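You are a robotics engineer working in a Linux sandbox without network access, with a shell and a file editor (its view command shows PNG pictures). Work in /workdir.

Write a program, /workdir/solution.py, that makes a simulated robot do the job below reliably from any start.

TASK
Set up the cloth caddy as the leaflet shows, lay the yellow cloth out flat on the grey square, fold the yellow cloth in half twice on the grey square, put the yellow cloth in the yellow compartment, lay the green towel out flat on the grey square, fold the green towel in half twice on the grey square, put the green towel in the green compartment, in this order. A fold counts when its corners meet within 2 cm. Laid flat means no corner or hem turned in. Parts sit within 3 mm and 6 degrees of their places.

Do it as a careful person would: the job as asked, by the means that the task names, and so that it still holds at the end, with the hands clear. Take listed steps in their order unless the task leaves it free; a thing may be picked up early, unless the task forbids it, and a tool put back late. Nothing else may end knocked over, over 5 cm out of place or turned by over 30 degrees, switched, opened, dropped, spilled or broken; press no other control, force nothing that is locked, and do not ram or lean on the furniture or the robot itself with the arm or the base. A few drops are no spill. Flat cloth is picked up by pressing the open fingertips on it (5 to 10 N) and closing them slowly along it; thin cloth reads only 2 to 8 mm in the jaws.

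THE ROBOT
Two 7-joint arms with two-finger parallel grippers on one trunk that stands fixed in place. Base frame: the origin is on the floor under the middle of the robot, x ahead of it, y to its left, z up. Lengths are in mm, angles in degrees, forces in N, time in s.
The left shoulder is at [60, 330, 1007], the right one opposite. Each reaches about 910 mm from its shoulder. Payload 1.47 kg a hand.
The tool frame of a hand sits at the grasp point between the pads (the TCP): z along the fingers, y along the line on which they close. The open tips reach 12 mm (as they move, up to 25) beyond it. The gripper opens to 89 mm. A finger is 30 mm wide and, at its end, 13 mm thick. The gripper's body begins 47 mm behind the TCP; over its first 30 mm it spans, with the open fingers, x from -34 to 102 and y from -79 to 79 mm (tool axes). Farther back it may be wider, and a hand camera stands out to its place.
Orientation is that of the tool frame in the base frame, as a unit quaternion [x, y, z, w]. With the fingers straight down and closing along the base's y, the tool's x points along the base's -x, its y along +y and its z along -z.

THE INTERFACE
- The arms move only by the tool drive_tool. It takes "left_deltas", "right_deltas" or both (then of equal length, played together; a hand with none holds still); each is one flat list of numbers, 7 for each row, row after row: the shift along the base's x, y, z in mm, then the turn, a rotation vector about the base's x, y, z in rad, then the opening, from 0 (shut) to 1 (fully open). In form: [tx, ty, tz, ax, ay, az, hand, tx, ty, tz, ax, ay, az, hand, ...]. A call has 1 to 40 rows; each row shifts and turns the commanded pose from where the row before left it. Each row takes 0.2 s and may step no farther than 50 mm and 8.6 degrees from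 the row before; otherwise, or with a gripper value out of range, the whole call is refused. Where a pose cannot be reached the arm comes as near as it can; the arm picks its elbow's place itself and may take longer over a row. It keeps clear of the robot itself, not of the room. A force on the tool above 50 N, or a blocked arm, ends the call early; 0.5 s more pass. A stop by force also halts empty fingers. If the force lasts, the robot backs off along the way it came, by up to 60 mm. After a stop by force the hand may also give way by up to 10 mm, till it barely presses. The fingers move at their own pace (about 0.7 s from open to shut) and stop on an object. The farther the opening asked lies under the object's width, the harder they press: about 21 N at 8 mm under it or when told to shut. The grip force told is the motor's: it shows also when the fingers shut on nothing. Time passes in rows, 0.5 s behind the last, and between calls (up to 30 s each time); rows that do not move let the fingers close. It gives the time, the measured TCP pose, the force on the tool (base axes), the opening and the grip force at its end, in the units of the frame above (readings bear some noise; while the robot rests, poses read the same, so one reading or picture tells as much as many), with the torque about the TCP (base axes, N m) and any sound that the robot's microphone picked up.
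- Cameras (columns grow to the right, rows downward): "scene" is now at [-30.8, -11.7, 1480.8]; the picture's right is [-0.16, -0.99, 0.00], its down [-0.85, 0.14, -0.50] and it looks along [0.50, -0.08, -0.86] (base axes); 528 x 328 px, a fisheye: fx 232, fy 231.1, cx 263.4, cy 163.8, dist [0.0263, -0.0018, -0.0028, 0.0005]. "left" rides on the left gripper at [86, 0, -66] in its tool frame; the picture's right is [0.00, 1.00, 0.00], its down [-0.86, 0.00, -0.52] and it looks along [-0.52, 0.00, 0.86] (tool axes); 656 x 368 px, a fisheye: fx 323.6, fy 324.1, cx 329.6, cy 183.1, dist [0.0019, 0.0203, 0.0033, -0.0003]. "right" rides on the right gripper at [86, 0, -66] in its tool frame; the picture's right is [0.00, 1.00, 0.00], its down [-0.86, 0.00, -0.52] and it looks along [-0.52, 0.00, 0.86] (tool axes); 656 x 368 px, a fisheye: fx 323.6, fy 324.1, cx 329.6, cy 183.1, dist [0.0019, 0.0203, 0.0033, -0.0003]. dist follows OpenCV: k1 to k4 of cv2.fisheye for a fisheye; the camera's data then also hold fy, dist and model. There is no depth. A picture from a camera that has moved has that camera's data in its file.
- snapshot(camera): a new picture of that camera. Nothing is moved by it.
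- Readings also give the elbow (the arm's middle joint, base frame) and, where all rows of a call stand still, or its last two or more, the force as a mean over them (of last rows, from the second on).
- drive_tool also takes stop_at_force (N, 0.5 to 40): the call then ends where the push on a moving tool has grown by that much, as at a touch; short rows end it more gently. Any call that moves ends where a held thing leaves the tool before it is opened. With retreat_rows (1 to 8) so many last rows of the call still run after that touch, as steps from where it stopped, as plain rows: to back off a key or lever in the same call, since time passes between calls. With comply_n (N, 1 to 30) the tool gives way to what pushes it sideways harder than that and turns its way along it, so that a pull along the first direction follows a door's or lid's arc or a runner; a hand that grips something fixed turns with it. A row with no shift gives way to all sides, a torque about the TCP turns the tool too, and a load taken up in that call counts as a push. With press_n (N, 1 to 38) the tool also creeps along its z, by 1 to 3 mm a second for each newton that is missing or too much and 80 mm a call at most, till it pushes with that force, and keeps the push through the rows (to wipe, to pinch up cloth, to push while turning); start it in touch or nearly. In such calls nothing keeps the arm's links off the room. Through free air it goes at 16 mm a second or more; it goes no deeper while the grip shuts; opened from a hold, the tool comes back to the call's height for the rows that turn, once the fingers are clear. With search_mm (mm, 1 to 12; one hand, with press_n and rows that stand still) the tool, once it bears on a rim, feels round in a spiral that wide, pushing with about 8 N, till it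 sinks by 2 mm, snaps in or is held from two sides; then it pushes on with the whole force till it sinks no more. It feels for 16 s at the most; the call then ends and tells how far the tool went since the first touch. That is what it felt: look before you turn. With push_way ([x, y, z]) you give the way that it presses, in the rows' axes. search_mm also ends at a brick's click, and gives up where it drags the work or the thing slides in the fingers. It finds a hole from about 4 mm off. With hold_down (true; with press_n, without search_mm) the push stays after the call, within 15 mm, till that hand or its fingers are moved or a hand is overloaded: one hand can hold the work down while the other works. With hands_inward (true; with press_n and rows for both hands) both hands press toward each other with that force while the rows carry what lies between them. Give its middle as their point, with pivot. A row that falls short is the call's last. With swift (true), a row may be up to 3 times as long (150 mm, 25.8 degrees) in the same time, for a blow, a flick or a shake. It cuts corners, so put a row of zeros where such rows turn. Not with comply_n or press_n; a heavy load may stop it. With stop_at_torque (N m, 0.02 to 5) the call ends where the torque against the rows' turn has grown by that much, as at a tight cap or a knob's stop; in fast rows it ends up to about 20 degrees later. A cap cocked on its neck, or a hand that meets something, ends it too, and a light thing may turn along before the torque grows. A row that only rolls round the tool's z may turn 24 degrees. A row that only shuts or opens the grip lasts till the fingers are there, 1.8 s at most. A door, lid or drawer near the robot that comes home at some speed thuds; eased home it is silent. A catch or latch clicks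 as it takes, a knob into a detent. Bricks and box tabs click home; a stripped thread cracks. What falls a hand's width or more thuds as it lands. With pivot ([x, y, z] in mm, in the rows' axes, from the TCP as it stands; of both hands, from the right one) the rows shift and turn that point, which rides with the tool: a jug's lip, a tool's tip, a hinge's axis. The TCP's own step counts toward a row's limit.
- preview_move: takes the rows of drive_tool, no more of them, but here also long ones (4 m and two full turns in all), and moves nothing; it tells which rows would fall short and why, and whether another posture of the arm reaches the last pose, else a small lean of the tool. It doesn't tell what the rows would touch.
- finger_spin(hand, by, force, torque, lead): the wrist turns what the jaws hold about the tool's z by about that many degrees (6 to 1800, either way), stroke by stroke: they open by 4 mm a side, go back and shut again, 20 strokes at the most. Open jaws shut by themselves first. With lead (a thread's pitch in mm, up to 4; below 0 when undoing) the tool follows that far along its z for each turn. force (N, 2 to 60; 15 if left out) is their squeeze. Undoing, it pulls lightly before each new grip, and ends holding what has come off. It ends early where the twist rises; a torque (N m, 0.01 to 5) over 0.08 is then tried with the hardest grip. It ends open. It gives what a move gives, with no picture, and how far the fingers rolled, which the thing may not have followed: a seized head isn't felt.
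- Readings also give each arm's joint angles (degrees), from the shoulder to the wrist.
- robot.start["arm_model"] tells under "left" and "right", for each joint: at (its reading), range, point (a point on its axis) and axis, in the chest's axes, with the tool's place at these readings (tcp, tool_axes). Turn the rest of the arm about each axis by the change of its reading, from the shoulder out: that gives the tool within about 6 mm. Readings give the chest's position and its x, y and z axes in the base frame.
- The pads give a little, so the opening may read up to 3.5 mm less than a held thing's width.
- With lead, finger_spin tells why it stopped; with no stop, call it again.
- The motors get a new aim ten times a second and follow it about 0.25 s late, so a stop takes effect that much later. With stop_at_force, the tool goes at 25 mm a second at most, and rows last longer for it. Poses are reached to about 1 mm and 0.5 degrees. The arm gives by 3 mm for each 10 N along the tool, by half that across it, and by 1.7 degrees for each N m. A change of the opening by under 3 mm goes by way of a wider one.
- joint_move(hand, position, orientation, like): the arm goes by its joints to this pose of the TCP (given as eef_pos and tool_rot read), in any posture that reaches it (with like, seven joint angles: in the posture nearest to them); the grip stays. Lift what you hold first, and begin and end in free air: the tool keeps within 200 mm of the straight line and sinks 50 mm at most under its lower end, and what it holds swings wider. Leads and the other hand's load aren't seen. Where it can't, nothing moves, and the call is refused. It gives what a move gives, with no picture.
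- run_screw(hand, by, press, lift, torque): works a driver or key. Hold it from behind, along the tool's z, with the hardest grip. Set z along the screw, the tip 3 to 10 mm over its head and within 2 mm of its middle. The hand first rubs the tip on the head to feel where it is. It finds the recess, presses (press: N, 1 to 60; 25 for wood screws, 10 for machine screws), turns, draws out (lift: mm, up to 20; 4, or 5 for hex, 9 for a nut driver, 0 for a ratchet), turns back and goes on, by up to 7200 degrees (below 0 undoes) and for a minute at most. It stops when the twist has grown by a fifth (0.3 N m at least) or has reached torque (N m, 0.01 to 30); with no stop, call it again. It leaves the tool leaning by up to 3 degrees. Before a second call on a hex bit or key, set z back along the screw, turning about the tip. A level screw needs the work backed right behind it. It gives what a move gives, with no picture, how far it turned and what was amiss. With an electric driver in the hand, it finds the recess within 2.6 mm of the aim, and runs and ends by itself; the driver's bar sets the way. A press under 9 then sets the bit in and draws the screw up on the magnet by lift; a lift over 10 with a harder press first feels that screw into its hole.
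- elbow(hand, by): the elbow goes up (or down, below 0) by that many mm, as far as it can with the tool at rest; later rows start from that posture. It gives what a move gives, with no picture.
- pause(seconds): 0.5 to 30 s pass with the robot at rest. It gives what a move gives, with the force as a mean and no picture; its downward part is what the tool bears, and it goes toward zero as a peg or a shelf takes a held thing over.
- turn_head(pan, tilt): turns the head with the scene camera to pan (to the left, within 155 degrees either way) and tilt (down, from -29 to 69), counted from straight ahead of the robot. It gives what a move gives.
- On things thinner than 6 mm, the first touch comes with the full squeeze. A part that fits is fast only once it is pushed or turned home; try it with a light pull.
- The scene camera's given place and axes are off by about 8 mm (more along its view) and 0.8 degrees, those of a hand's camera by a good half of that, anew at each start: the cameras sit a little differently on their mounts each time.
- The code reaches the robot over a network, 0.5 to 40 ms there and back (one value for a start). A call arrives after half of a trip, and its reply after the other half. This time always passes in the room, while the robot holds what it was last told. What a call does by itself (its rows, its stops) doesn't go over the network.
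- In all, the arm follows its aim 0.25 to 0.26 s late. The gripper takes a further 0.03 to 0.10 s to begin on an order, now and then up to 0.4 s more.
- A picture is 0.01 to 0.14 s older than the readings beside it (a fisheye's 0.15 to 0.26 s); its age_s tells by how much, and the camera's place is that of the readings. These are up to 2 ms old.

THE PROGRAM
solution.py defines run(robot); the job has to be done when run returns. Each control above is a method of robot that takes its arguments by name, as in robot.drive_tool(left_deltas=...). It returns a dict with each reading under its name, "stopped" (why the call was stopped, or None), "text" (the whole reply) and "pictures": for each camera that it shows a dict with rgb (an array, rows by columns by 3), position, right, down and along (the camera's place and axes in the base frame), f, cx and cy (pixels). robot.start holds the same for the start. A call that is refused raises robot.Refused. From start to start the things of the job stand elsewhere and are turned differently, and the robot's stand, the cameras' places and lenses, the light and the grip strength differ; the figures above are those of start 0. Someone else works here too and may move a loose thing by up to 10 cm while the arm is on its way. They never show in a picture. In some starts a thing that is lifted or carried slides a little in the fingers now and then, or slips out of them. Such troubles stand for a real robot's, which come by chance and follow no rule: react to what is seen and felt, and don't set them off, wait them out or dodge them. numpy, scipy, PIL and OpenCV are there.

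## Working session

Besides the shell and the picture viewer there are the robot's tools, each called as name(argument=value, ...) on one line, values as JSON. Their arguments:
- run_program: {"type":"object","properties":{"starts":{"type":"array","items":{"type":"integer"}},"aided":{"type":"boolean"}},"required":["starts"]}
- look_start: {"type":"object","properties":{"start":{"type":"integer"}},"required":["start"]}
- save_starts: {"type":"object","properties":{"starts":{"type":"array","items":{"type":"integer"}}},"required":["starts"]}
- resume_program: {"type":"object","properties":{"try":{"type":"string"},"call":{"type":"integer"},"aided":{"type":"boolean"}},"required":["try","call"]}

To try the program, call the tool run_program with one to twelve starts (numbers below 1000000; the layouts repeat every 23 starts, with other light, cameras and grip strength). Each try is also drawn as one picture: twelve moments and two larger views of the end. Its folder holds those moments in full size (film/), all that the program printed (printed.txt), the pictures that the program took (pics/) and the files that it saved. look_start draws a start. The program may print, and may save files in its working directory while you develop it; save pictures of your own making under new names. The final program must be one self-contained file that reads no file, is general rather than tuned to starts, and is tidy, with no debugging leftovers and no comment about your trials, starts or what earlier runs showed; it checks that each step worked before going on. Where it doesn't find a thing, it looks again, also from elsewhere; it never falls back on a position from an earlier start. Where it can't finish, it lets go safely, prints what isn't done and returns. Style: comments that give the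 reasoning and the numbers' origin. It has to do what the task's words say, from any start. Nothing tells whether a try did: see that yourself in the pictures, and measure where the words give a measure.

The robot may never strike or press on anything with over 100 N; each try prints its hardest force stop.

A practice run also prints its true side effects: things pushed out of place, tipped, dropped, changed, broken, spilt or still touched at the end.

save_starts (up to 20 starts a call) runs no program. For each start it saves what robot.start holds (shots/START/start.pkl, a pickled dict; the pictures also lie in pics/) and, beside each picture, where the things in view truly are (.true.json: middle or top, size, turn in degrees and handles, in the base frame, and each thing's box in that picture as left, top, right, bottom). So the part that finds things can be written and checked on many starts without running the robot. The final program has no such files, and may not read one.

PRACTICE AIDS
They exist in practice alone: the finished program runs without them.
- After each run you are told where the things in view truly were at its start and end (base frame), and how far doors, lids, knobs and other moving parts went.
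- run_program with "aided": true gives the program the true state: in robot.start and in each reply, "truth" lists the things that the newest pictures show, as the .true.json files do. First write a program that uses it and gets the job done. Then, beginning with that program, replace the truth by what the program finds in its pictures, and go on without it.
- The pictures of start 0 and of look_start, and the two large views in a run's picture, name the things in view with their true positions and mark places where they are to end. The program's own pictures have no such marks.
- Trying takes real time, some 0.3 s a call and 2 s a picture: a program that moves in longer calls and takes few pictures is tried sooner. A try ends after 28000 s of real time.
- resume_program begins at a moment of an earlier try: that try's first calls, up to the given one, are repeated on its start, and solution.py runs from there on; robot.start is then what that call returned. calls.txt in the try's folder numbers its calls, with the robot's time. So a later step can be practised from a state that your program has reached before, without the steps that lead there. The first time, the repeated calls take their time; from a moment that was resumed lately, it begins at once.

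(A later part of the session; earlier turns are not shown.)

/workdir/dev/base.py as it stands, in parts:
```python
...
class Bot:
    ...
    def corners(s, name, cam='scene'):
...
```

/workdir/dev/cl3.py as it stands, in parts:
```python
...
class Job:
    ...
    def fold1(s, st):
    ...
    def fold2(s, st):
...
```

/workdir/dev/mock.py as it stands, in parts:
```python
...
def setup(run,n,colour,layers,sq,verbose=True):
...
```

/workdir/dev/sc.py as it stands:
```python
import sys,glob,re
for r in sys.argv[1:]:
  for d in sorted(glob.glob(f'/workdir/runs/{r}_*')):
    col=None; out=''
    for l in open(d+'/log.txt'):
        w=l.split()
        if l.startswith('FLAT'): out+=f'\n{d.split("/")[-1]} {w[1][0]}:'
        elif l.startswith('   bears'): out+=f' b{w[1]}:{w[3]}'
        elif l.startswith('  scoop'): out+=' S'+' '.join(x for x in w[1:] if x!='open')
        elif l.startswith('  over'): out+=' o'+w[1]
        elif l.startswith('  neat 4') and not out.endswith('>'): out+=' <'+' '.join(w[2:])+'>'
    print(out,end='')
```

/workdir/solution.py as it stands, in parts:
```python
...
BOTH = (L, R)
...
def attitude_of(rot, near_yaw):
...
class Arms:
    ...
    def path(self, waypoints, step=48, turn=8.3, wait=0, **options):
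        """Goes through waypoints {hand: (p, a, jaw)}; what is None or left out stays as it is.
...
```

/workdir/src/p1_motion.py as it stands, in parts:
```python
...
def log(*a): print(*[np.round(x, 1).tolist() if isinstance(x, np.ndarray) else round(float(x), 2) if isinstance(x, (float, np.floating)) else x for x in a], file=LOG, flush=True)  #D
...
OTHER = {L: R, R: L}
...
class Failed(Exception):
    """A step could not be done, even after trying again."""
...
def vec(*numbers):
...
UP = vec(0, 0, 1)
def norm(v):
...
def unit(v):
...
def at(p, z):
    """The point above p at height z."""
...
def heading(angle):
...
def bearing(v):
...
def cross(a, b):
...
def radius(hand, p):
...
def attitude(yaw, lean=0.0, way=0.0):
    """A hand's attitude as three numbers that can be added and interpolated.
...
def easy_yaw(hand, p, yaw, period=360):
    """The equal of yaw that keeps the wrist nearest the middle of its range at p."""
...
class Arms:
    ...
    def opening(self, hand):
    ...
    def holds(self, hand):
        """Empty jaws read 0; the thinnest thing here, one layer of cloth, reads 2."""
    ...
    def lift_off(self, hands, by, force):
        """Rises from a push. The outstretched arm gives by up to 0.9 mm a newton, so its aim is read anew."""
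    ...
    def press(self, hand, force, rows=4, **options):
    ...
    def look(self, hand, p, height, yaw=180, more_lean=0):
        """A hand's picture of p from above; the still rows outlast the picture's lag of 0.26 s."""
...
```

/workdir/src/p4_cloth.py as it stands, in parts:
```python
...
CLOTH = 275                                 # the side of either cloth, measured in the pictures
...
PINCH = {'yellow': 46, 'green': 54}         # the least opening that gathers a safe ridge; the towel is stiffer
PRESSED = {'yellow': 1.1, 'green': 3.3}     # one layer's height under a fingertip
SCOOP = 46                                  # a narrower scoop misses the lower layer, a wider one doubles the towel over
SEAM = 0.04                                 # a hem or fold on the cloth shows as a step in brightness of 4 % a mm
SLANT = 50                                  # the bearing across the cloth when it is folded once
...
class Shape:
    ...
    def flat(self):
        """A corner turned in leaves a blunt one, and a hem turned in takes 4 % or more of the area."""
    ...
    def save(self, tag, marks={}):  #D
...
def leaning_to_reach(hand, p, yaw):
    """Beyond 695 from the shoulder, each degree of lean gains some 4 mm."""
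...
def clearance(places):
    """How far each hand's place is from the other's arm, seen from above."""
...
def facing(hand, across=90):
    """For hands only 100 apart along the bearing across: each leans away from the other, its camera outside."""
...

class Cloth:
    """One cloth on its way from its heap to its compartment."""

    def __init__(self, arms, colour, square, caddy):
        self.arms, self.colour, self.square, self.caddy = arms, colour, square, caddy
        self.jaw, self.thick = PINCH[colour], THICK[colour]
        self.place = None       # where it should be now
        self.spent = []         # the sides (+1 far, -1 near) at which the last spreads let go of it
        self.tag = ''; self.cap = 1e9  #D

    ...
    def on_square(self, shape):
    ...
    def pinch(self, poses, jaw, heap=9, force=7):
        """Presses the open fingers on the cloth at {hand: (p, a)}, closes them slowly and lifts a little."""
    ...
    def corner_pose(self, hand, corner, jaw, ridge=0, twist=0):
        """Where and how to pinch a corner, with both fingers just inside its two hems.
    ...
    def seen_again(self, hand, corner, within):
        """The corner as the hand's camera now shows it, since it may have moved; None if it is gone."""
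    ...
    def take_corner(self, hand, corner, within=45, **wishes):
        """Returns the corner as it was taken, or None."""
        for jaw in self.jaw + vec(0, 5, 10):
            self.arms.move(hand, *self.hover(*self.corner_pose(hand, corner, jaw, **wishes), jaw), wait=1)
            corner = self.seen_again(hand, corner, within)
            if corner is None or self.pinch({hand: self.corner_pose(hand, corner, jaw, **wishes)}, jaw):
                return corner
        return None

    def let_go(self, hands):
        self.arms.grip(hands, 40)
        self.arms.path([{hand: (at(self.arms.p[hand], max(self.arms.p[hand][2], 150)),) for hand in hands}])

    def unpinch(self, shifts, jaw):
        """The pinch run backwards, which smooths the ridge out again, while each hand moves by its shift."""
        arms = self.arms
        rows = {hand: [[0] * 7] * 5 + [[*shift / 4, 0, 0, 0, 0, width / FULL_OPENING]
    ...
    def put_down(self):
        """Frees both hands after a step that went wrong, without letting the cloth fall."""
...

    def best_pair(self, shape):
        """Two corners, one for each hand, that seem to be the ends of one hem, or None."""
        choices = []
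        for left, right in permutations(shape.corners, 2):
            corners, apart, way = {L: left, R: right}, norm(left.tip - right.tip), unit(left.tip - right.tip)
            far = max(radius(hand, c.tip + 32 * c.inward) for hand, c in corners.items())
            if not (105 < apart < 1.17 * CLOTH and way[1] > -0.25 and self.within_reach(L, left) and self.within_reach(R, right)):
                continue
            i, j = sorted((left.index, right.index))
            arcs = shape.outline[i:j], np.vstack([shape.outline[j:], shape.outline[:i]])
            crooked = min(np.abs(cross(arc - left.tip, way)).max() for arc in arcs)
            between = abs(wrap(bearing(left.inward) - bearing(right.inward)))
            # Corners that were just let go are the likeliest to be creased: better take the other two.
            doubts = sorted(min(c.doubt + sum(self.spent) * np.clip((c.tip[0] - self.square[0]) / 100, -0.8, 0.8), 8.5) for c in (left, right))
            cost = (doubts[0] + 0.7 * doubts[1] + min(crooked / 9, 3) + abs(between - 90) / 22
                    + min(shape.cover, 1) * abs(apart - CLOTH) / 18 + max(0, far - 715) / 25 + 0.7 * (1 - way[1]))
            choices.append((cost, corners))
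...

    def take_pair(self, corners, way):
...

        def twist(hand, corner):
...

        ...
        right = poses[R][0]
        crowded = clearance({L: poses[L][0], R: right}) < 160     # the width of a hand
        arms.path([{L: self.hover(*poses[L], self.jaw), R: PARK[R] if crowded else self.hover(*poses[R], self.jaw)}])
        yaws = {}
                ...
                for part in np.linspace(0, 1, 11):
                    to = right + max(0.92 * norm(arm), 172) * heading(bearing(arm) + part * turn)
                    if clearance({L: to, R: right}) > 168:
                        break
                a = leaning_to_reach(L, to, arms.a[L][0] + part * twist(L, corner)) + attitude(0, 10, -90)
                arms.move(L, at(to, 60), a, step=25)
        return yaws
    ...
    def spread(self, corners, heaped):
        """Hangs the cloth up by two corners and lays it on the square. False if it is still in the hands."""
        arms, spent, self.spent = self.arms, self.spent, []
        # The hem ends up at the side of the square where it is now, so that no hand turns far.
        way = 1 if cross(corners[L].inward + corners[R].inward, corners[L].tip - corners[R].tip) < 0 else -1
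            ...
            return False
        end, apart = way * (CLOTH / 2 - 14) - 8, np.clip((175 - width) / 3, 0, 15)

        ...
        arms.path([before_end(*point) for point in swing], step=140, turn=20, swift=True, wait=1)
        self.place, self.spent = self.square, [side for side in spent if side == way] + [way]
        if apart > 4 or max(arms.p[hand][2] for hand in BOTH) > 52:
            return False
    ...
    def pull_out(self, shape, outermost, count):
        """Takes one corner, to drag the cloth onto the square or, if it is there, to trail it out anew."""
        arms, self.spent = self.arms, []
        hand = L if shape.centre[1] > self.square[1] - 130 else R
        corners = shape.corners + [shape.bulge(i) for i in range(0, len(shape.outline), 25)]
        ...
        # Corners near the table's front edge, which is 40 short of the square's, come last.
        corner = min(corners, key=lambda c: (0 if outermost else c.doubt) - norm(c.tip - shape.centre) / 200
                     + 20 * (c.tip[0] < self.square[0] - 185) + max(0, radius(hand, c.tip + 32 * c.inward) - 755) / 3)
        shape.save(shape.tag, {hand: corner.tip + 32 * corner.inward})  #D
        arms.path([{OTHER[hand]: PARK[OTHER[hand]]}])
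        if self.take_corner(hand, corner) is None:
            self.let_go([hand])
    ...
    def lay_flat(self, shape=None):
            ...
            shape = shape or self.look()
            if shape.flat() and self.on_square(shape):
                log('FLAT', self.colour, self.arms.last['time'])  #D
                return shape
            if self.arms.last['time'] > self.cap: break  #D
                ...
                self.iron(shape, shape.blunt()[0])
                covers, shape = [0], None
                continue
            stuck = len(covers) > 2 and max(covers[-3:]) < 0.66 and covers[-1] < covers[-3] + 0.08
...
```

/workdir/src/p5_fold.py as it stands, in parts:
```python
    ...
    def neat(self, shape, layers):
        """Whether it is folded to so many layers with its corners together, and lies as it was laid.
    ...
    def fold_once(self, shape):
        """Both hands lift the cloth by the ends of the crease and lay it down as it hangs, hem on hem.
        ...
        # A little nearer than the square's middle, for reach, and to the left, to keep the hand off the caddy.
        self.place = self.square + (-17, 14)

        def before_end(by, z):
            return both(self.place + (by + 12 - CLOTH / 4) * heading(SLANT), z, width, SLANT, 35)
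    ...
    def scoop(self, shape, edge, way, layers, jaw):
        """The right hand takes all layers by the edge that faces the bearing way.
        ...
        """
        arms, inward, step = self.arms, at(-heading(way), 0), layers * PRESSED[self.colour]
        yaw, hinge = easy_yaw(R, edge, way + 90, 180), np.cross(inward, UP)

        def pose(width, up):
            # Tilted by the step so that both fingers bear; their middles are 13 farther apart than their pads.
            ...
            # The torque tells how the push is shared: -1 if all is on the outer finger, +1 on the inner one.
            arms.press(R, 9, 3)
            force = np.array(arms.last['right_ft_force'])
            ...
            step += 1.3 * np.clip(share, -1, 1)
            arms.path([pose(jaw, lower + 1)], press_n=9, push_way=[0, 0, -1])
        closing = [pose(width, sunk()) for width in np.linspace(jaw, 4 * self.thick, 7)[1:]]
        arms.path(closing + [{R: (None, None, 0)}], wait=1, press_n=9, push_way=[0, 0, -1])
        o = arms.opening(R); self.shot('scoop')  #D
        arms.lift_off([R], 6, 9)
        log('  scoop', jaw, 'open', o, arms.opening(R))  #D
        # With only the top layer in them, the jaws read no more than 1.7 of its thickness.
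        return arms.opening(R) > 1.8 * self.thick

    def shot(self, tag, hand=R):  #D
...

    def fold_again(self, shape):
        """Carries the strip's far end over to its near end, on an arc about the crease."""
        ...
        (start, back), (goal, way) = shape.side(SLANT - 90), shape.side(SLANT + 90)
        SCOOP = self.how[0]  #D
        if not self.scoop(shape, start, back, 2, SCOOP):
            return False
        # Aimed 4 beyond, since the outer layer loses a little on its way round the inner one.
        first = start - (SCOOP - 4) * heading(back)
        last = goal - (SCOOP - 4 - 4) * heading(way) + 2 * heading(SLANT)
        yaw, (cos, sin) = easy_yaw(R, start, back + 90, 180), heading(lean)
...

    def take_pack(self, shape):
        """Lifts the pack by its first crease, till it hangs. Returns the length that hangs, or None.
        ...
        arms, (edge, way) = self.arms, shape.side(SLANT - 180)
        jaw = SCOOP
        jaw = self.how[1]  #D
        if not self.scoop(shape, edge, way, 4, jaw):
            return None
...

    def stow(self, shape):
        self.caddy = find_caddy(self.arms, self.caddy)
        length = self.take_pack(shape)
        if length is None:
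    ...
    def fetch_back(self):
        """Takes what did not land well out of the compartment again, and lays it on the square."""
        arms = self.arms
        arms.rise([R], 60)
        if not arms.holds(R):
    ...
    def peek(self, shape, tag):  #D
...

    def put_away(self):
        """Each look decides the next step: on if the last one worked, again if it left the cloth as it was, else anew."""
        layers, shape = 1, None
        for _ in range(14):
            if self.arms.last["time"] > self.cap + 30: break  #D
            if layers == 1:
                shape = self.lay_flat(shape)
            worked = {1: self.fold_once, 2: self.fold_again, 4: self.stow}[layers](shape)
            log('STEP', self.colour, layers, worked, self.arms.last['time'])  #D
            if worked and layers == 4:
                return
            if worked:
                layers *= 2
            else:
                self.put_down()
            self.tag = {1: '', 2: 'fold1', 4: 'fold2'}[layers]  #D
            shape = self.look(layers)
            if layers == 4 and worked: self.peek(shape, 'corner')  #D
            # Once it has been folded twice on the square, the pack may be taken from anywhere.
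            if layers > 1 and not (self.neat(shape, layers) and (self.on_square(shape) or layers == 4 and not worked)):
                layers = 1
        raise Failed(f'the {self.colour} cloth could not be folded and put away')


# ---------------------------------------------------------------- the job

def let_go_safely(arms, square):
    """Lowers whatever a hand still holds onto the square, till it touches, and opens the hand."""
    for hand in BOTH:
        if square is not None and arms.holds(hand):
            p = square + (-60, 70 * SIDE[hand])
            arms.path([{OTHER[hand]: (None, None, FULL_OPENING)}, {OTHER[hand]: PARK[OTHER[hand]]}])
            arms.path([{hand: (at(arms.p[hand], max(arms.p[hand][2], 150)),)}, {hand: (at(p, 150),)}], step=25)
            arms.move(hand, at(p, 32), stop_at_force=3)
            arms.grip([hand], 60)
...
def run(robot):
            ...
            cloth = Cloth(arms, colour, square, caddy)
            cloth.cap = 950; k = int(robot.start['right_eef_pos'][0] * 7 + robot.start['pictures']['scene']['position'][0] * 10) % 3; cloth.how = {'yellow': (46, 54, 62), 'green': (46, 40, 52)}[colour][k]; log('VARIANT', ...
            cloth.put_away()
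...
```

View /workdir/dev/t.png

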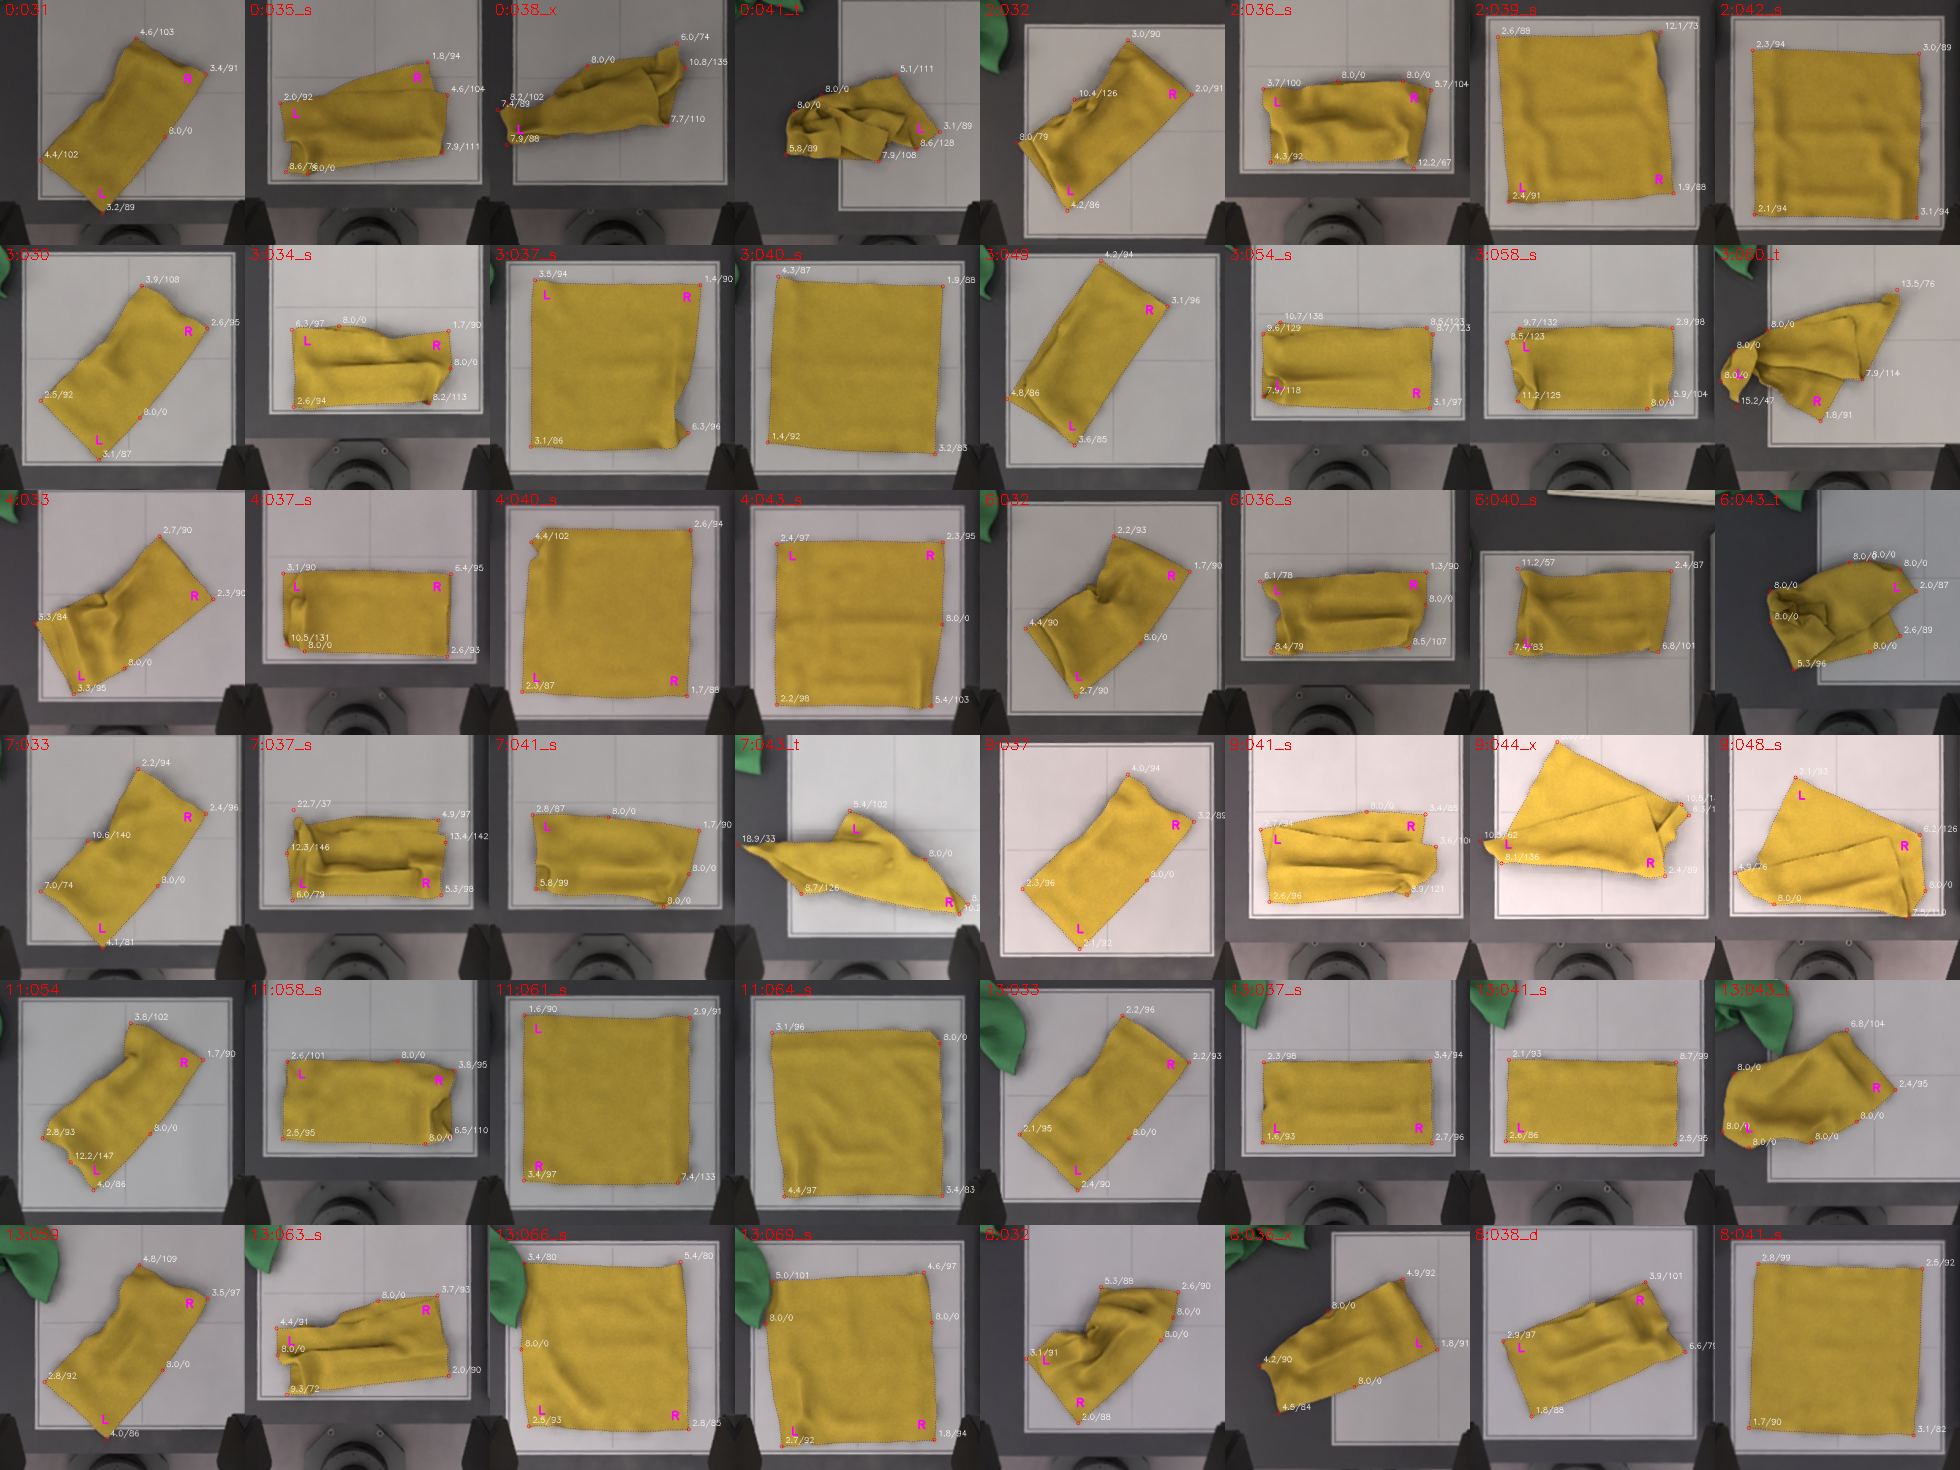

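```bash
cd /workdir; grep -n -B8 -A4 "STOP 352" runs/029_start3/log.txt | cut -c1-260; sed -n 346,356p runs/029_start3/calls.txt | cut -c1-200; cat runs/029_start3/printed.txt | tail -5; grep -h "STOP" runs/02[5-9]_start*/log.txt | sed -E 's/STOP [0-9]+//; s/row [0-9]+/row/' | cut -c1-150 | sort | uniq -c | sort -rn | head -20
```

```text
65-  pinch left 46.0 z [27.4] [38.9] f [7.3] open [8.1] [4.3]
66-  pinch right 46.0 z [27.5] [39.6] f [5.7] open [6.4] [5.4]
67-  low 186.52
68-  way -1 stretched 185.6 4.3 2.8
69-look 058_s t 572.2 cover 0.46 centre [513.7, -58.8] sides [252.2, 119.5, 247.3, 115.7] fill 1.17 seams 775 oblong [272.0, 136.4, 90.3]
70-  pinch left 46.0 z [27.6] [39.1] f [6.7] open [6.6] [3.1]
71-look 060_t t 606.3 cover 0.41 centre [581.2, 44.2] sides [306.1, 111.9, 238.1, 58.4] fill 1.57 seams 2472 oblong [318.8, 167.3, 108.4]
72-  pinch left 46.0 z [27.0] [39.0] f [6.2] open [4.8] [4.8]
73:   STOP 352 stopped in row 4 (right hand): the force on the tool passed its limit at 50 N (the readings are from after the stop); the commanded pose is now the measured one
74-  pinch right 46.0 z [26.4] [37.6] f [7.0] open [2.3] [2.3]
75-  low 109.53
76-  way -1 stretched 113.0 5.0 2.3
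77-   untwist right [113.7, 60.8, -108.3, 112.9, 58.9, 64.6, -5.7] [-5.3, -4.6, 39.0, 116.6, -18.8, 44.0, 45.0]
346 612.3 s drive_tool
347 615.0 s drive_tool
348 616.0 s drive_tool
349 617.1 s drive_tool
350 620.0 s drive_tool
351 620.0 s snapshot
352 623.2 s drive_tool
353 626.3 s drive_tool
354 629.2 s drive_tool
355 630.2 s drive_tool
356 630.9 s drive_tool
     18     stopped in row (right hand): it sank and bears again, or is held from two sides; the commanded pose is now the measured one
      6     stopped in row (left hand): the held thing left the tool; the commanded pose is now the measured one
      3     stopped in row (right hand): the force on the tool passed its limit at 50 N (the readings are from after the stop); the commanded pose is now the 
      1     stopped in row (right hand): the held thing left the tool; the commanded pose is now the measured one
      1     stopped in row (right hand): the force on the tool passed its limit at 53 N (the readings are from after the stop) (hand on the other arm); the co
      1     stopped in row (right hand): the force on the tool passed its limit at 50 N (the readings are from after the stop) (hand on the other arm); the co
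      1     stopped in row (left hand): the force on the tool passed its limit at 50 N (the readings are from after the stop); the commanded pose is now the m
      1     stopped in row (left hand): the arm was blocked; the commanded pose is now the measured one
```

View /workdir/runs/029_start3/top060_t.png

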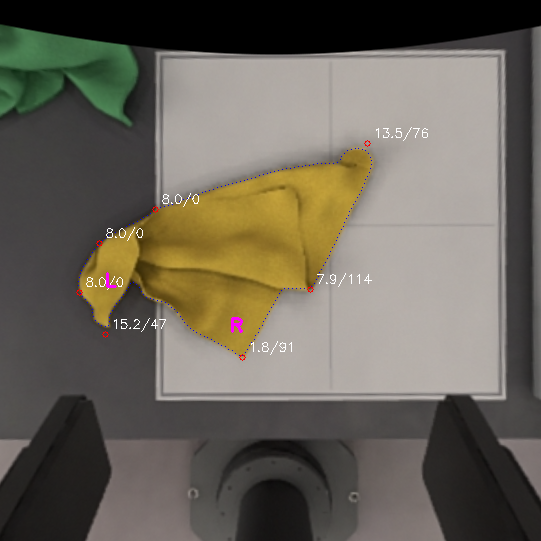

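```bash
cd /workdir; python3 - <<'E'
import pickle,glob,sys,os
sys.path.insert(0,'/workdir'); os.chdir('/tmp')
from solution import *
for n in (60,61,62,63):
    f=glob.glob(f'/workdir/runs/029_start3/snap_{n:03d}_*')[0]; s=pickle.load(open(f,'rb')); l=s['last']
    print(f[-18:], l['time'])
    for h in BOTH: print('  ',h,l[h+'_eef_pos'],np.round(attitude_of(Rot.from_quat(l[h+'_tool_rot']),180),0),l[h+'_joint angles'],l[h+'_elbow'])
E
grep -l -e "passed its limit" -e blocked runs/02[5-9]_start*/log.txt; for f in $(grep -l -e "passed its limit" -e blocked runs/02[5-9]_start*/log.txt); do echo $f; grep -B3 -A1 -e "passed its limit" -e blocked $f | cut -c1-170; done; ls runs/029_start3/pics | tail -22 | head -8
```

```text
/snap_060_left.pkl 606.3
   left [491.7, 5.5, 1053.5] [180.  29.  -0.] [49.5, -4.0, -6.0, 115.5, -26.5, 49.5, 57.5] [82.5, 309.9, 1304.6]
   right [428.8, -400.3, 1000.2] [170.   0.   0.] [2.8, -19.8, -12.1, 130.9, -4.2, 68.6, 3.2] [11.6, -346.2, 1300.2]
/snap_061_left.pkl 609.6
   left [550.0, 162.2, 856.3] [154.   0.   0.] [36.0, 17.5, -18.3, 114.8, 7.3, 48.7, -11.9] [180.0, 265.6, 1271.9]
   right [428.9, -400.3, 1000.2] [170.   0.   0.] [2.8, -19.8, -12.1, 130.9, -4.2, 68.6, 3.2] [11.6, -346.2, 1300.2]
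snap_062_right.pkl 620.0
   left [569.6, 208.2, 800.1] [154.   0. -10.] [20.8, 23.3, -10.8, 117.0, 22.4, 40.2, -32.1] [216.5, 280.0, 1253.5]
   right [501.1, 50.3, 853.6] [149.  -0.   0.] [29.0, 28.7, 13.8, 98.3, -7.8, 53.7, 76.9] [213.4, -225.9, 1238.7]
snap_063_right.pkl 646.0
   left [430.0, 402.1, 999.2] [190.   0.  -0.] [8.4, -20.2, -17.2, 130.9, -6.2, 68.3, 4.3] [8.7, 353.9, 1298.1]
   right [535.7, -56.7, 1050.2] [180.  29.   0.] [113.7, 60.8, -108.3, 112.9, 58.9, 64.6, -5.7] [7.4, -81.1, 1161.0]
runs/025_start2/log.txt
runs/026_start10/log.txt
runs/028_start53/log.txt
runs/029_start3/log.txt
runs/025_start2/log.txt
  way 1 stretched 172.6 4.7 4.3
look 036_s t 338.4 cover 1.0 centre [606.2, -53.9] sides [271.9, 270.9, 272.0, 266.9] fill 1.04 seams 0 oblong [279.8, 279.0, 90.0]
FLAT green 338.4
   STOP 177 stopped in row 7 (left hand): the force on the tool passed its limit at 50 N (the readings are from after the stop); the commanded pose is now the measured on
  pinch left right 54 z [29.1, 29.8] [44.6, 45.7] f [3.1, 1.3] open [33.3, 9.5] [33.3, 4.2]
--
   SHORT 205 right [7.9, 271.1, 42.6] [-39.8, 8.4, -7.0] [140.1, -8.3, 202.1] 66.3 [-15.8, -90.0, 59.6, 136.2, 60.1, 107.1, 175.2]
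   SHORT 206 left [167.1, 138.5, 16.8] [140.2, -8.4, 7.0] [161.0, 232.6, 181.5] 13.3 [42.9, -75.2, 6.1, 171.4, 1.8, 87.1, 13.7]
   SHORT 206 right [7.9, 271.1, 16.8] [-39.8, 8.4, -7.0] [140.1, -8.2, 202.2] 66.3 [-15.8, -90.1, 59.6, 136.2, 60.2, 107.1, 175.2]
   STOP 207 stopped in row 9 (left hand): the arm was blocked; the commanded pose is now the measured one
  pinch left right 89 z [137.5, 121.4] [148.1, 140.0] f [-0.1, -0.6] open [23.6, 22.1] [11.0, 0.2]
runs/026_start10/log.txt
look 047_x t 446.1 cover 0.27 centre [611.5, -8.1] sides [175.2, 124.7, 115.8, 121.2] fill 1.19 seams 679 oblong [171.4, 163.7, 62.3]
  pinch left 46.0 z [29.3] [39.9] f [6.2] open [6.9] [4.2]
  pinch right 46.0 z [29.1] [39.6] f [7.7] open [0.0] [0.0]
   STOP 241 stopped in row 3 (right hand): the force on the tool passed its limit at 50 N (the readings are from after the stop); the commanded pose is now the measured o
  pinch right 51.0 z [51.1] [67.5] f [-0.7] open [0.0] [0.0]
   STOP 247 stopped in row 3 (right hand): the force on the tool passed its limit at 53 N (the readings are from after the stop) (hand on the other arm); the commanded po
  pinch right 56.0 z [39.6] [55.4] f [-0.4] open [0.0] [0.0]
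runs/028_start53/log.txt
  pinch left 46.0 z [27.4] [38.3] f [7.1] open [4.5] [4.1]
   SHORT 297 right [488.1, 23.9, 33.4] [289.6, -0.0, 0.0] [498.0, 21.3, 46.7] 4.03 [30.5, 30.8, 7.9, 107.0, -0.8, 41.7, -69.9]
  pinch right 46.0 z [37.2] [50.3] f [3.7] open [0.0] [0.0]
   STOP 303 stopped in row 5 (right hand): the force on the tool passed its limit at 50 N (the readings are from after the stop); the commanded pose is now the measured o
  pinch right 51.0 z [36.0] [53.0] f [1.0] open [0.0] [0.0]
   STOP 309 stopped in row 4 (right hand): the force on the tool passed its limit at 50 N (the readings are from after the stop) (hand on the other arm); the commanded po
  pinch right 56.0 z [32.3] [45.1] f [3.7] open [0.1] [0.1]
runs/029_start3/log.txt
  pinch left 46.0 z [27.6] [39.1] f [6.7] open [6.6] [3.1]
look 060_t t 606.3 cover 0.41 centre [581.2, 44.2] sides [306.1, 111.9, 238.1, 58.4] fill 1.57 seams 2472 oblong [318.8, 167.3, 108.4]
  pinch left 46.0 z [27.0] [39.0] f [6.2] open [4.8] [4.8]
   STOP 352 stopped in row 4 (right hand): the force on the tool passed its limit at 50 N (the readings are from after the stop); the commanded pose is now the measured o
  pinch right 46.0 z [26.4] [37.6] f [7.0] open [2.3] [2.3]
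440_left.json
440_left.png
446_right.json
446_right.png
459_right.json
459_right.png
461_right.json
461_right.png
```

```bash
cd /workdir; python3 dev/sc.py 027 | cut -c1-200; cp src/p4_cloth.py dev/p4_v29.py; cp src/p5_fold.py dev/p5_v29.py; grep -n "facing\|side_by_side" src/p*.py
```

```text
027_start0 y: b2.99:-0.59 b2.23:-0.34 S36 3.3 3.3 o3.3 b5.75:-0.78 b4.73:-0.93 b3.53:-0.58 b2.77:-0.2 S54 12.8 11.7
027_start0 g: b5.85:0.85 b6.95:-0.21 S46 11.5 10.5 o9.1 b11.25:1.16 b12.55:0.68 b13.44:0.09 S54 20.3 19.5
027_start1 n: b2.99:-0.17 S36 3.6 3.6 o3.1 b3.45:0.41 S62 5.0 4.3
027_start1 g: b5.85:0.41 S46 12.9 12.8 o12.6 b6.75:0.7 S46 17.8 17.2
027_start10 y: b2.99:-0.25 S46 7.0 6.4 o5.8 b5.75:-0.78 b4.74:-1.08 b3.44:-0.47 S54 12.2 11.8
027_start10 g: b5.85:0.23 S56 12.7 9.1 o8.4
027_start11 y: b2.99:-0.35 S46 8.0 8.0 o6.0 b3.45:0.27 S62 7.6 3.5
027_start11 g: b5.85:0.96 b7.1:0.27 S56 11.9 10.0 o8.8 b6.75:0.95 S46 10.5 10.1
027_start2 y: b2.99:-0.47 S36 3.1 3.1 o3.1 b5.75:-0.58 b5.0:-0.5 b4.35:-0.35 S54 3.5 3.5
027_start2 g: b5.85:0.96 b7.1:0.03 S46 12.9 12.0 o12.4 b11.25:1.32 b12.55:0.59 b13.32:0.1 S54 10.5 9.6
027_start3 y: b2.99:-0.1 S46 8.8 8.4 o5.5 b3.45:0.2 S62 12.5 11.6
027_start3 g: b5.85:0.85 b6.96:0.15 S56 11.6 10.1 o9.5 b6.75:0.93 S46 14.0 9.9
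027_start4 y: b2.99:-0.13 S46 6.7 6.2 o5.8 b5.75:-0.8 b4.71:-0.68 b3.83:-0.52 b3.15:-0.55 S54 6.2 4.6
027_start4 g: b5.85:0.54 b6.56:0.27 S56 11.3 9.2 o8.9
027_start5 y: b2.99:-0.33 S46 7.5 7.5 o7.1 b3.45:0.38 S62 7.0 3.1
027_start5 g: b5.85:0.68 b6.74:0.51 b7.4:-0.17 S56 12.0 9.3 o8.4 b6.75:1.0 S46 13.4 13.4
027_start6 y: b2.99:-0.39 S36 5.0 5.0 o5.1 b5.75:-0.18 S54 12.0 11.3
027_start6 g: b5.85:0.96 b7.1:-0.12 S46 12.2 11.2 o10.8 b11.25:0.94 b12.47:0.6 b13.25:0.28 S54 10.4 10.0
027_start7 y: b2.99:-0.32 S36 3.7 2.6 o2.6 b3.45:0.23 S62 6.4 4.0
027_start7 g: b5.85:0.86 b6.97:0.11 S46 10.7 9.3 o8.2 b6.75:0.85 S46 12.2 9.5
027_start8 y: b2.99:-0.05 S36 3.3 2.7 o3.2 b5.75:-0.22 S54 7.8 4.8
027_start8 g: b5.85:1.11 b7.15:0.03 S46 10.3 10.0 o8.9 b11.25:1.26 b12.55:0.62 b13.35:0.18 S54 10.4 10.4
027_start9 y: b2.99:-0.25 S46 11.0 11.0 o10.4 b3.45:0.01 S62 13.0 12.8
027_start9 g: b5.85:0.83 b6.92:0.13 S56 10.4 9.7 o9.4 b6.75:0.93 S46 11.3 10.7
src/p4_cloth.py:140:def facing(hand, across=90):
src/p4_cloth.py:146:def side_by_side(middle, width, across=90, lean=0):
src/p4_cloth.py:147:    return {hand: (middle + SIDE[hand] * at(heading(across), 0) * width / 2, facing(hand, across) + attitude(0, lean, 0)) for hand in BOTH}
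```

```bash
cd /workdir/src; python3 - <<'E'
import re
p=open('p4_cloth.py').read()
def rep(s,a,b):
    assert s.count(a)==1,(s.count(a),a)
    return s.replace(a,b)
p=rep(p,"""PRESSED = {'yellow': 1.1, 'green': 3.3}     # one layer's height under a fingertip
SCOOP = 46                                  # a narrower scoop misses the lower layer, a wider one doubles the towel over
""","""# The height of two and of four layers under a fingertip, and the most that one layer reads when scooped.
PRESSED = {'yellow': {2: 3.2, 4: 3.8}, 'green': {2: 7.6, 4: 13.6}}
TOP_ONLY = {'yellow': 4.7, 'green': 8.1}
SCOOP = 47                                  # a narrower scoop misses the lower layer, a wider one doubles the towel over
""")
i=p.index('def facing('); j=p.index('class Cloth:')
p=p[:i]+p[j:]
p=rep(p,"""        self.spent = []         # the sides (+1 far, -1 near) at which the last spreads let go of it
""","""        self.shunned = vec(0, 0)    # points to the side whose corners are the worse ones to take, longer the worse
        self.turn_over = False      # whether the next spread is to lay it on its other face
""")
p=rep(p,"        self.place = None       # where it should be now","        self.place = None           # where it should be now")
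p=rep(p,"""            corner = self.seen_again(hand, corner, within)
            if corner is None or self.pinch({hand: self.corner_pose(hand, corner, jaw, **wishes)}, jaw):
                return corner
        return None
""","""            corner = self.seen_again(hand, corner, within)
            if corner is None:
                break
            pose = self.corner_pose(hand, corner, jaw, **wishes)
            # The other hand may have dragged this corner after it.
            if self.arms.holds(OTHER[hand]) and clearance({**self.arms.p, hand: pose[0]}) < HAND_WIDTH - 8:
                log('  crowded', clearance({**self.arms.p, hand: pose[0]}))  #D
                break
            if self.pinch({hand: pose}, jaw):
                return corner
        return None
""")
p=rep(p,"""    def best_pair(self, shape):""","""    def doubt(self, shape, corner):
        side = np.clip((corner.tip - shape.centre) @ unit(self.shunned) / 100, -0.8, 0.8)
        return min(corner.doubt + norm(self.shunned) * side, 8.5)

    def best_pair(self, shape):""")
p=rep(p,"""            # Corners that were just let go are the likeliest to be creased: better take the other two.
            doubts = sorted(min(c.doubt + sum(self.spent) * np.clip((c.tip[0] - self.square[0]) / 100, -0.8, 0.8), 8.5) for c in (left, right))
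""","""            doubts = sorted(self.doubt(shape, corner) for corner in (left, right))
""")
p=rep(p,"right}) < 160     # the width of a hand","right}) < HAND_WIDTH")
p=rep(p,"""                    to = right + max(0.92 * norm(arm), 172) * heading(bearing(arm) + part * turn)
                    if clearance({L: to, R: right}) > 168:
                        break
                a = leaning_to_reach(L, to, arms.a[L][0] + part * twist(L, corner)) + attitude(0, 10, -90)
""","""                    to = right + max(0.92 * norm(arm), HAND_WIDTH + 20) * heading(bearing(arm) + part * turn)
                    if clearance({L: to, R: right}) > HAND_WIDTH + 15:
                        break
                a = leaning_to_reach(L, to, arms.a[L][0] + part * twist(L, corner)) + attitude(0, 15, -90)
""")
p=rep(p,"        arms, spent, self.spent = self.arms, self.spent, []\n","        arms, shunned, self.shunned = self.arms, self.shunned, vec(0, 0)\n")
p=rep(p,"""        end, apart = way * (CLOTH / 2 - 14) - 8,""","""        if self.turn_over:
            way, self.turn_over = -way, False
            log('  turned over')  #D
        end, apart = way * (CLOTH / 2 - 14) - 8,""")
p=rep(p,"""        self.place, self.spent = self.square, [side for side in spent if side == way] + [way]
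""","""        # Corners that were just let go are the likeliest to be creased: better take the other two next.
        self.place, self.shunned = self.square, vec(way * (1 + max(way * shunned[0], 0)), 0)
""")
p=rep(p,"        arms, self.spent = self.arms, []\n        hand = L if","        arms = self.arms\n        hand = L if")
p=rep(p,"(0 if outermost else c.doubt) - norm","(0 if outermost else self.doubt(shape, c)) - norm")
p=rep(p,"""        shape.save(shape.tag, {hand: corner.tip + 32 * corner.inward})  #D
""","""        shape.save(shape.tag, {hand: corner.tip + 32 * corner.inward})  #D
        self.shunned = vec(0, 0)
""")
p=rep(p,"""            if shape.flat() and self.on_square(shape):
""","""            if shape.flat() and self.on_square(shape):
                self.turn_over = False
""")
p=rep(p,"""                covers, shape = [0], None
""","""                # If that doesn't help, the flap lies underneath.
                covers, shape, self.turn_over = [0], None, len(covers) < 99
""".replace("len(covers) < 99","True"))
p=rep(p,"SEAM = 0.04 ","HAND_WIDTH = 160                            # across the open fingers' linkage\nSEAM = 0.04 ")
open('p4_cloth.py','w').write(p)

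p=open('p5_fold.py').read()
p=rep(p,"""        self.place = self.square + (-17, 14)
""","""        self.place = self.square + (-17, 14)
        self.shunned = -4 * heading(SLANT)      # the crease, should it have to be opened again
""")
p=rep(p,"at(-heading(way), 0), layers * PRESSED[self.colour]","at(-heading(way), 0), PRESSED[self.colour][layers]")
p=rep(p,"arms.press(R, 9, 3)","arms.press(R, push, 3)")
p=rep(p,"[pose(jaw, lower + 1)], press_n=9,","[pose(jaw, lower + 1)], press_n=push,")
p=rep(p,"wait=1, press_n=9, push_way","wait=1, press_n=push, push_way")
p=rep(p,"arms.lift_off([R], 6, 9)","arms.lift_off([R], 6, push)")
p=rep(p,"""        yaw, hinge = easy_yaw(R, edge, way + 90, 180), np.cross(inward, UP)
""","""        yaw, hinge = easy_yaw(R, edge, way + 90, 180), np.cross(inward, UP)
        push = 15   # half of it is the inner finger's, under which the lowest layer must not slide
""")
p=rep(p,"""        # With only the top layer in them, the jaws read no more than 1.7 of its thickness.
        return arms.opening(R) > 1.8 * self.thick
""","""        # A reading thicker than the layers themselves is a fold that is jammed crosswise.
        return TOP_ONLY[self.colour] < arms.opening(R) < 5 * self.thick
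""")
p=rep(p,"    def fold_again(self, shape):","    def fold_again(self, shape, jaw):")
p=rep(p,"        SCOOP = self.how[0]  #D\n","")
p=rep(p,"self.scoop(shape, start, back, 2, SCOOP)","self.scoop(shape, start, back, 2, jaw)")
p=rep(p,"first = start - (SCOOP - 4) *","first = start - (jaw - 4) *")
p=rep(p,"last = goal - (SCOOP - 4 - 4) *","last = goal - (jaw - 4 - 4) *")
p=rep(p,"    def take_pack(self, shape):","    def take_pack(self, shape, jaw):")
p=rep(p,"        jaw = SCOOP\n        jaw = self.how[1]  #D\n","")
p=rep(p,"    def stow(self, shape):","    def stow(self, shape, jaw):")
p=rep(p,"self.take_pack(shape)","self.take_pack(shape, jaw)")
i=p.index('    def put_away(self):'); j=p.index('# ---------------------------------------------------------------- the job')
p=p[:i]+'''    def put_away(self):
        """Each look decides the next step: on if the last one worked, again if it left the cloth as it was, else anew."""
        layers, shape, misses = 1, None, 0
        for _ in range(24):
            if self.arms.last["time"] > self.cap + 30: break  #D
            if layers == 1:
                worked = self.fold_once(self.lay_flat(shape))
            else:
                # A scoop that missed has pushed the lowest layer back, so the next one reaches farther in.
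                worked = (self.fold_again if layers == 2 else self.stow)(shape, SCOOP + (0, 6, -3, 10)[misses])
            log('STEP', self.colour, layers, worked, self.arms.last['time'])  #D
            if worked and layers == 4:
                return
            if worked:
                layers, misses = 2 * layers, 0
            else:
                self.put_down()
                misses += 1
            self.tag = {1: '', 2: 'fold1', 4: 'fold2'}[layers]  #D
            shape = self.look(layers)
            if layers == 4 and worked: self.peek(shape, 'corner')  #D
            # Once it has been folded twice on the square, the pack may be taken from anywhere.
            placed = self.on_square(shape) or layers == 4 and not worked
            if layers == 1 or not (self.neat(shape, layers) and placed and misses < layers):
                if layers == 4 and shape.cover < 0.33:
                    # A pack falls open when it is lifted by the top one of its four loose corners.
                    self.shunned = -4 * heading(SLANT + 45)
                    self.pull_out(shape, False, 0)
                    shape = None
                layers, misses = 1, 0
        raise Failed(f'the {self.colour} cloth could not be folded and put away')


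'''+p[j:]
i=p.index("            cloth.cap = 950;"); j=p.index("\n",i)
p=p[:i]+"            cloth.cap = 1020; log('VARIANT')  #D"+p[j:]
open('p5_fold.py','w').write(p)
E
../dev/mk.sh p1_motion.py p2_vision.py p3_caddy.py p4_cloth.py p5_fold.py; grep -n "spent\|self.how\|SCOOP" ../solution.py; cat ../dev/mock.py; cat ../dev/t14.py | head -30
```

```text
913:SCOOP = 47                                  # a narrower scoop misses the lower layer, a wider one doubles the towel over
1654:                worked = (self.fold_again if layers == 2 else self.stow)(shape, SCOOP + (0, 6, -3, 10)[misses])
import sys,glob,pickle,os,copy,numpy as np
sys.path.insert(0,'/workdir'); os.makedirs('/tmp/mock',exist_ok=True); os.chdir('/tmp/mock')
from solution import *
def snap(run,n): return pickle.load(open(glob.glob(f'/workdir/runs/{run}/snap_{n:03d}_*')[0],'rb'))
class Mock:
    class Refused(Exception): pass
    def __init__(s,sn,verbose=False): s.sn=sn; s.start=s.state=dict(sn['last']); s.v=verbose
    def snapshot(s,camera): return dict(s.state,pictures={camera:s.sn['pic']})
    def turn_head(s,**k): return s.state
    def pause(s,**k): return s.state
    def joint_move(s,**k): return s.state
    def drive_tool(s,**k):
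        st=s.state=dict(s.state,stopped=None)
        for h in BOTH:
            if h+'_deltas' not in k: continue
            rows=np.reshape(k[h+'_deltas'],(-1,7)); m=3 if k.get('swift') else 1
            assert len(rows)<=40 and norm(rows[:,:3]).max()<=50*m and np.degrees(norm(rows[:,3:6]).max())<=8.6*m and 0<=rows[:,6].min() and rows[:,6].max()<=1,rows
            p=np.array(st[h+'_eef_pos'],float); r=Rot.from_quat(st[h+'_tool_rot'])
            for row in rows: p=p+row[:3]; r=Rot.from_rotvec(row[3:6])*r
            if 'stop_at_force' in k or 'press_n' in k: p[2]=max(p[2],s.sn['level']+24)
            st[h+'_eef_pos']=p.tolist(); st[h+'_tool_rot']=r.as_quat().tolist(); st[h+'_opening']=max(rows[-1,6]*89,4); st[h+'_ft_force']=[0,0,k.get('press_n',0)]
            st['time']+=0.2*len(rows)+0.5
            if s.v: print(h,len(rows),(p-[0,0,s.sn['level']]).round(0),'tips',(p-[0,0,s.sn['level']]+TIP*r.apply(UP)).round(0),attitude_of(r,200).round(0),round(rows[-1,6]*89),{a:b for a,b in k.items() if 'deltas' not in a},'wrist',round(radius(h,p-WRIST*r.apply(UP))))
        return st
def setup(run,n,colour,layers,sq,verbose=True):
    sn=snap(run,n); arms=Arms(Mock(sn,verbose)); arms.level=sn['level']; arms.mount={h:sn['mount'] for h in (L,R,'scene')}
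    for h in BOTH: arms.sync(h)
    c=Cloth(arms,colour,vec(*sq),Caddy(vec(620,sq[1]-295),0)); v=View(sn['pic'],sn['level'],sn['mount']); z=c.thick*(layers-.5); g=Grid(v.eye[:2]+(25,0),270)
    return c,Shape(v,g,ndi.binary_fill_holes(c.patches(v,g,z)[0]),z)
import sys,glob,pickle,cv2,re,numpy as np,os
sys.path.insert(0,'/workdir'); os.chdir('/tmp')
from solution import *
pat=sys.argv[1]; layers={'fold1':2,'fold2':4}[pat]
for a in sys.argv[2:]:
    run,ks=a.split(':')
    for k in ks.split(','):
        d0=f'/workdir/runs/{run}_start{k}'
        for f1 in sorted(glob.glob(d0+f'/top*{pat}.png')):
            n=int(re.findall(r'top(\d+)',f1)[0])
            s=pickle.load(open(glob.glob(f'{d0}/snap_{n:03d}_*')[0],'rb')); v=View(s['pic'],s['level'],s['mount'])
            for c in ['yellow','green']:
                z=THICK[c]*(layers-.5); g=Grid(v.eye[:2]+(25,0),200); m=v.plan(v.colourness(c),g,z)>0.5
                b=[b for b in g.blobs(m,9000) if norm(g.middle(b)-g.centre)<80]
                if not b: continue
                m=ndi.binary_fill_holes(b[0])
                light = np.log(cv2.GaussianBlur(v.plan(v.rgb[..., 1], g, z).astype(np.float32), (0, 0), 1.2) + 8)
                steps = np.hypot(ndi.sobel(light, 0), ndi.sobel(light, 1)) / 8
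                depth=ndi.distance_transform_edt(m)
                sh=Shape(v,g,m,z); _,l,w,t=oblong(sh.outline)
                print(run,k,n,c[0],'size',round(l),round(w),'full',round(m.sum()/l/w,2),[int(np.sort(np.r_[np.zeros(40),depth[steps>th]])[-30]) for th in (0.02,0.03,0.04)], len(sh.blunt()))
```

```bash
cd /workdir; cat > dev/t20.py <<'E'
import sys; sys.path.insert(0,'/workdir/dev')
from mock import *
for run,n,sq in (('029_start0',24,-5),('029_start2',25,-55),('029_start2',32,-55),('029_start4',33,-55),('029_start6',25,-105),('028_start16',None,45)):
    if n is None: n=int(sorted(glob.glob(f'/workdir/runs/{run}/top*fold1.png'))[0].split('top')[-1][:3])
    c,sh=setup(run,n,'yellow',2,(605,sq),False); c.shunned=-4*heading(SLANT)
    p=c.best_pair(sh); print(run,{h:np.round((k.tip-sh.centre)@heading(SLANT)) for h,k in p.items()},[round(radius(h,k.tip+32*k.inward)) for h,k in p.items()])
    print(c.spread(p,True), c.shunned)
    c,sh=setup(run,n,'yellow',2,(605,sq),False); c.unmoved=lambda s:True; print(c.fold_again(sh,47))
n=int(sorted(glob.glob(f'/workdir/runs/028_start16/top*fold2.png'))[0].split('top')[-1][:3])
c,sh=setup('028_start16',n,'yellow',4,(605,45),True); c.shunned=-4*heading(SLANT+45); print(sh.centre,[(k.tip.round(),round(c.doubt(sh,k),1)) for k in sh.corners]); c.pull_out(sh,False,0)
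c,sh=setup('028_start16',n,'yellow',4,(605,45),False); c.unmoved=lambda s:True; c.arms.opening=lambda h:8; print(c.take_pack(sh,47))
c,sh=setup('029_start1',26,'yellow',1,(605,-105),True); c.turn_over=True; print(c.spread(c.best_pair(sh),False),c.turn_over,c.shunned)
E
python3 dev/t20.py 2>&1 | cut -c1-170; cat /tmp/mock/log.txt | tail -5
```

```text
029_start0 {'left': np.float64(67.0), 'right': np.float64(67.0)} [517, 719]
False [0. 0.]
False
029_start2 {'left': np.float64(68.0), 'right': np.float64(65.0)} [541, 699]
False [0. 0.]
False
029_start2 {'left': np.float64(92.0), 'right': np.float64(61.0)} [568, 717]
False [0. 0.]
False
029_start4 {'left': np.float64(106.0), 'right': np.float64(41.0)} [543, 658]
False [0. 0.]
False
029_start6 {'left': np.float64(71.0), 'right': np.float64(63.0)} [573, 680]
False [0. 0.]
False
028_start16 {'left': np.float64(68.0), 'right': np.float64(70.0)} [500, 740]
False [0. 0.]
False
[529.45750524 114.40244494] [(array([512., 207.]), np.float64(0.7)), (array([432., 111.]), np.float64(1.9)), (array([537.,  16.]), np.float64(6.7)), (array([628., 125.]),
Traceback (most recent call last):
  File "/workdir/dev/t20.py", line 10, in <module>
    c,sh=setup('028_start16',n,'yellow',4,(605,45),True); c.shunned=-4*heading(SLANT+45); print(sh.centre,[(k.tip.round(),round(c.doubt(sh,k),1)) for k in sh.corners]); c
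                                                                                                                                                                         ~
  File "/workdir/solution.py", line 1368, in pull_out
    shape.save(shape.tag, {hand: corner.tip + 32 * corner.inward})  #D
               ^^^^^^^^^
AttributeError: 'Shape' object has no attribute 'tag'
  pinch left 46.0 z [24.0] [40.3] f [7] open [4] [4]
  pinch right 46.0 z [24.0] [40.3] f [7] open [4] [4]
  low 275.0
   bears 3.2 off 0.04
  scoop 47 open 4 4
```

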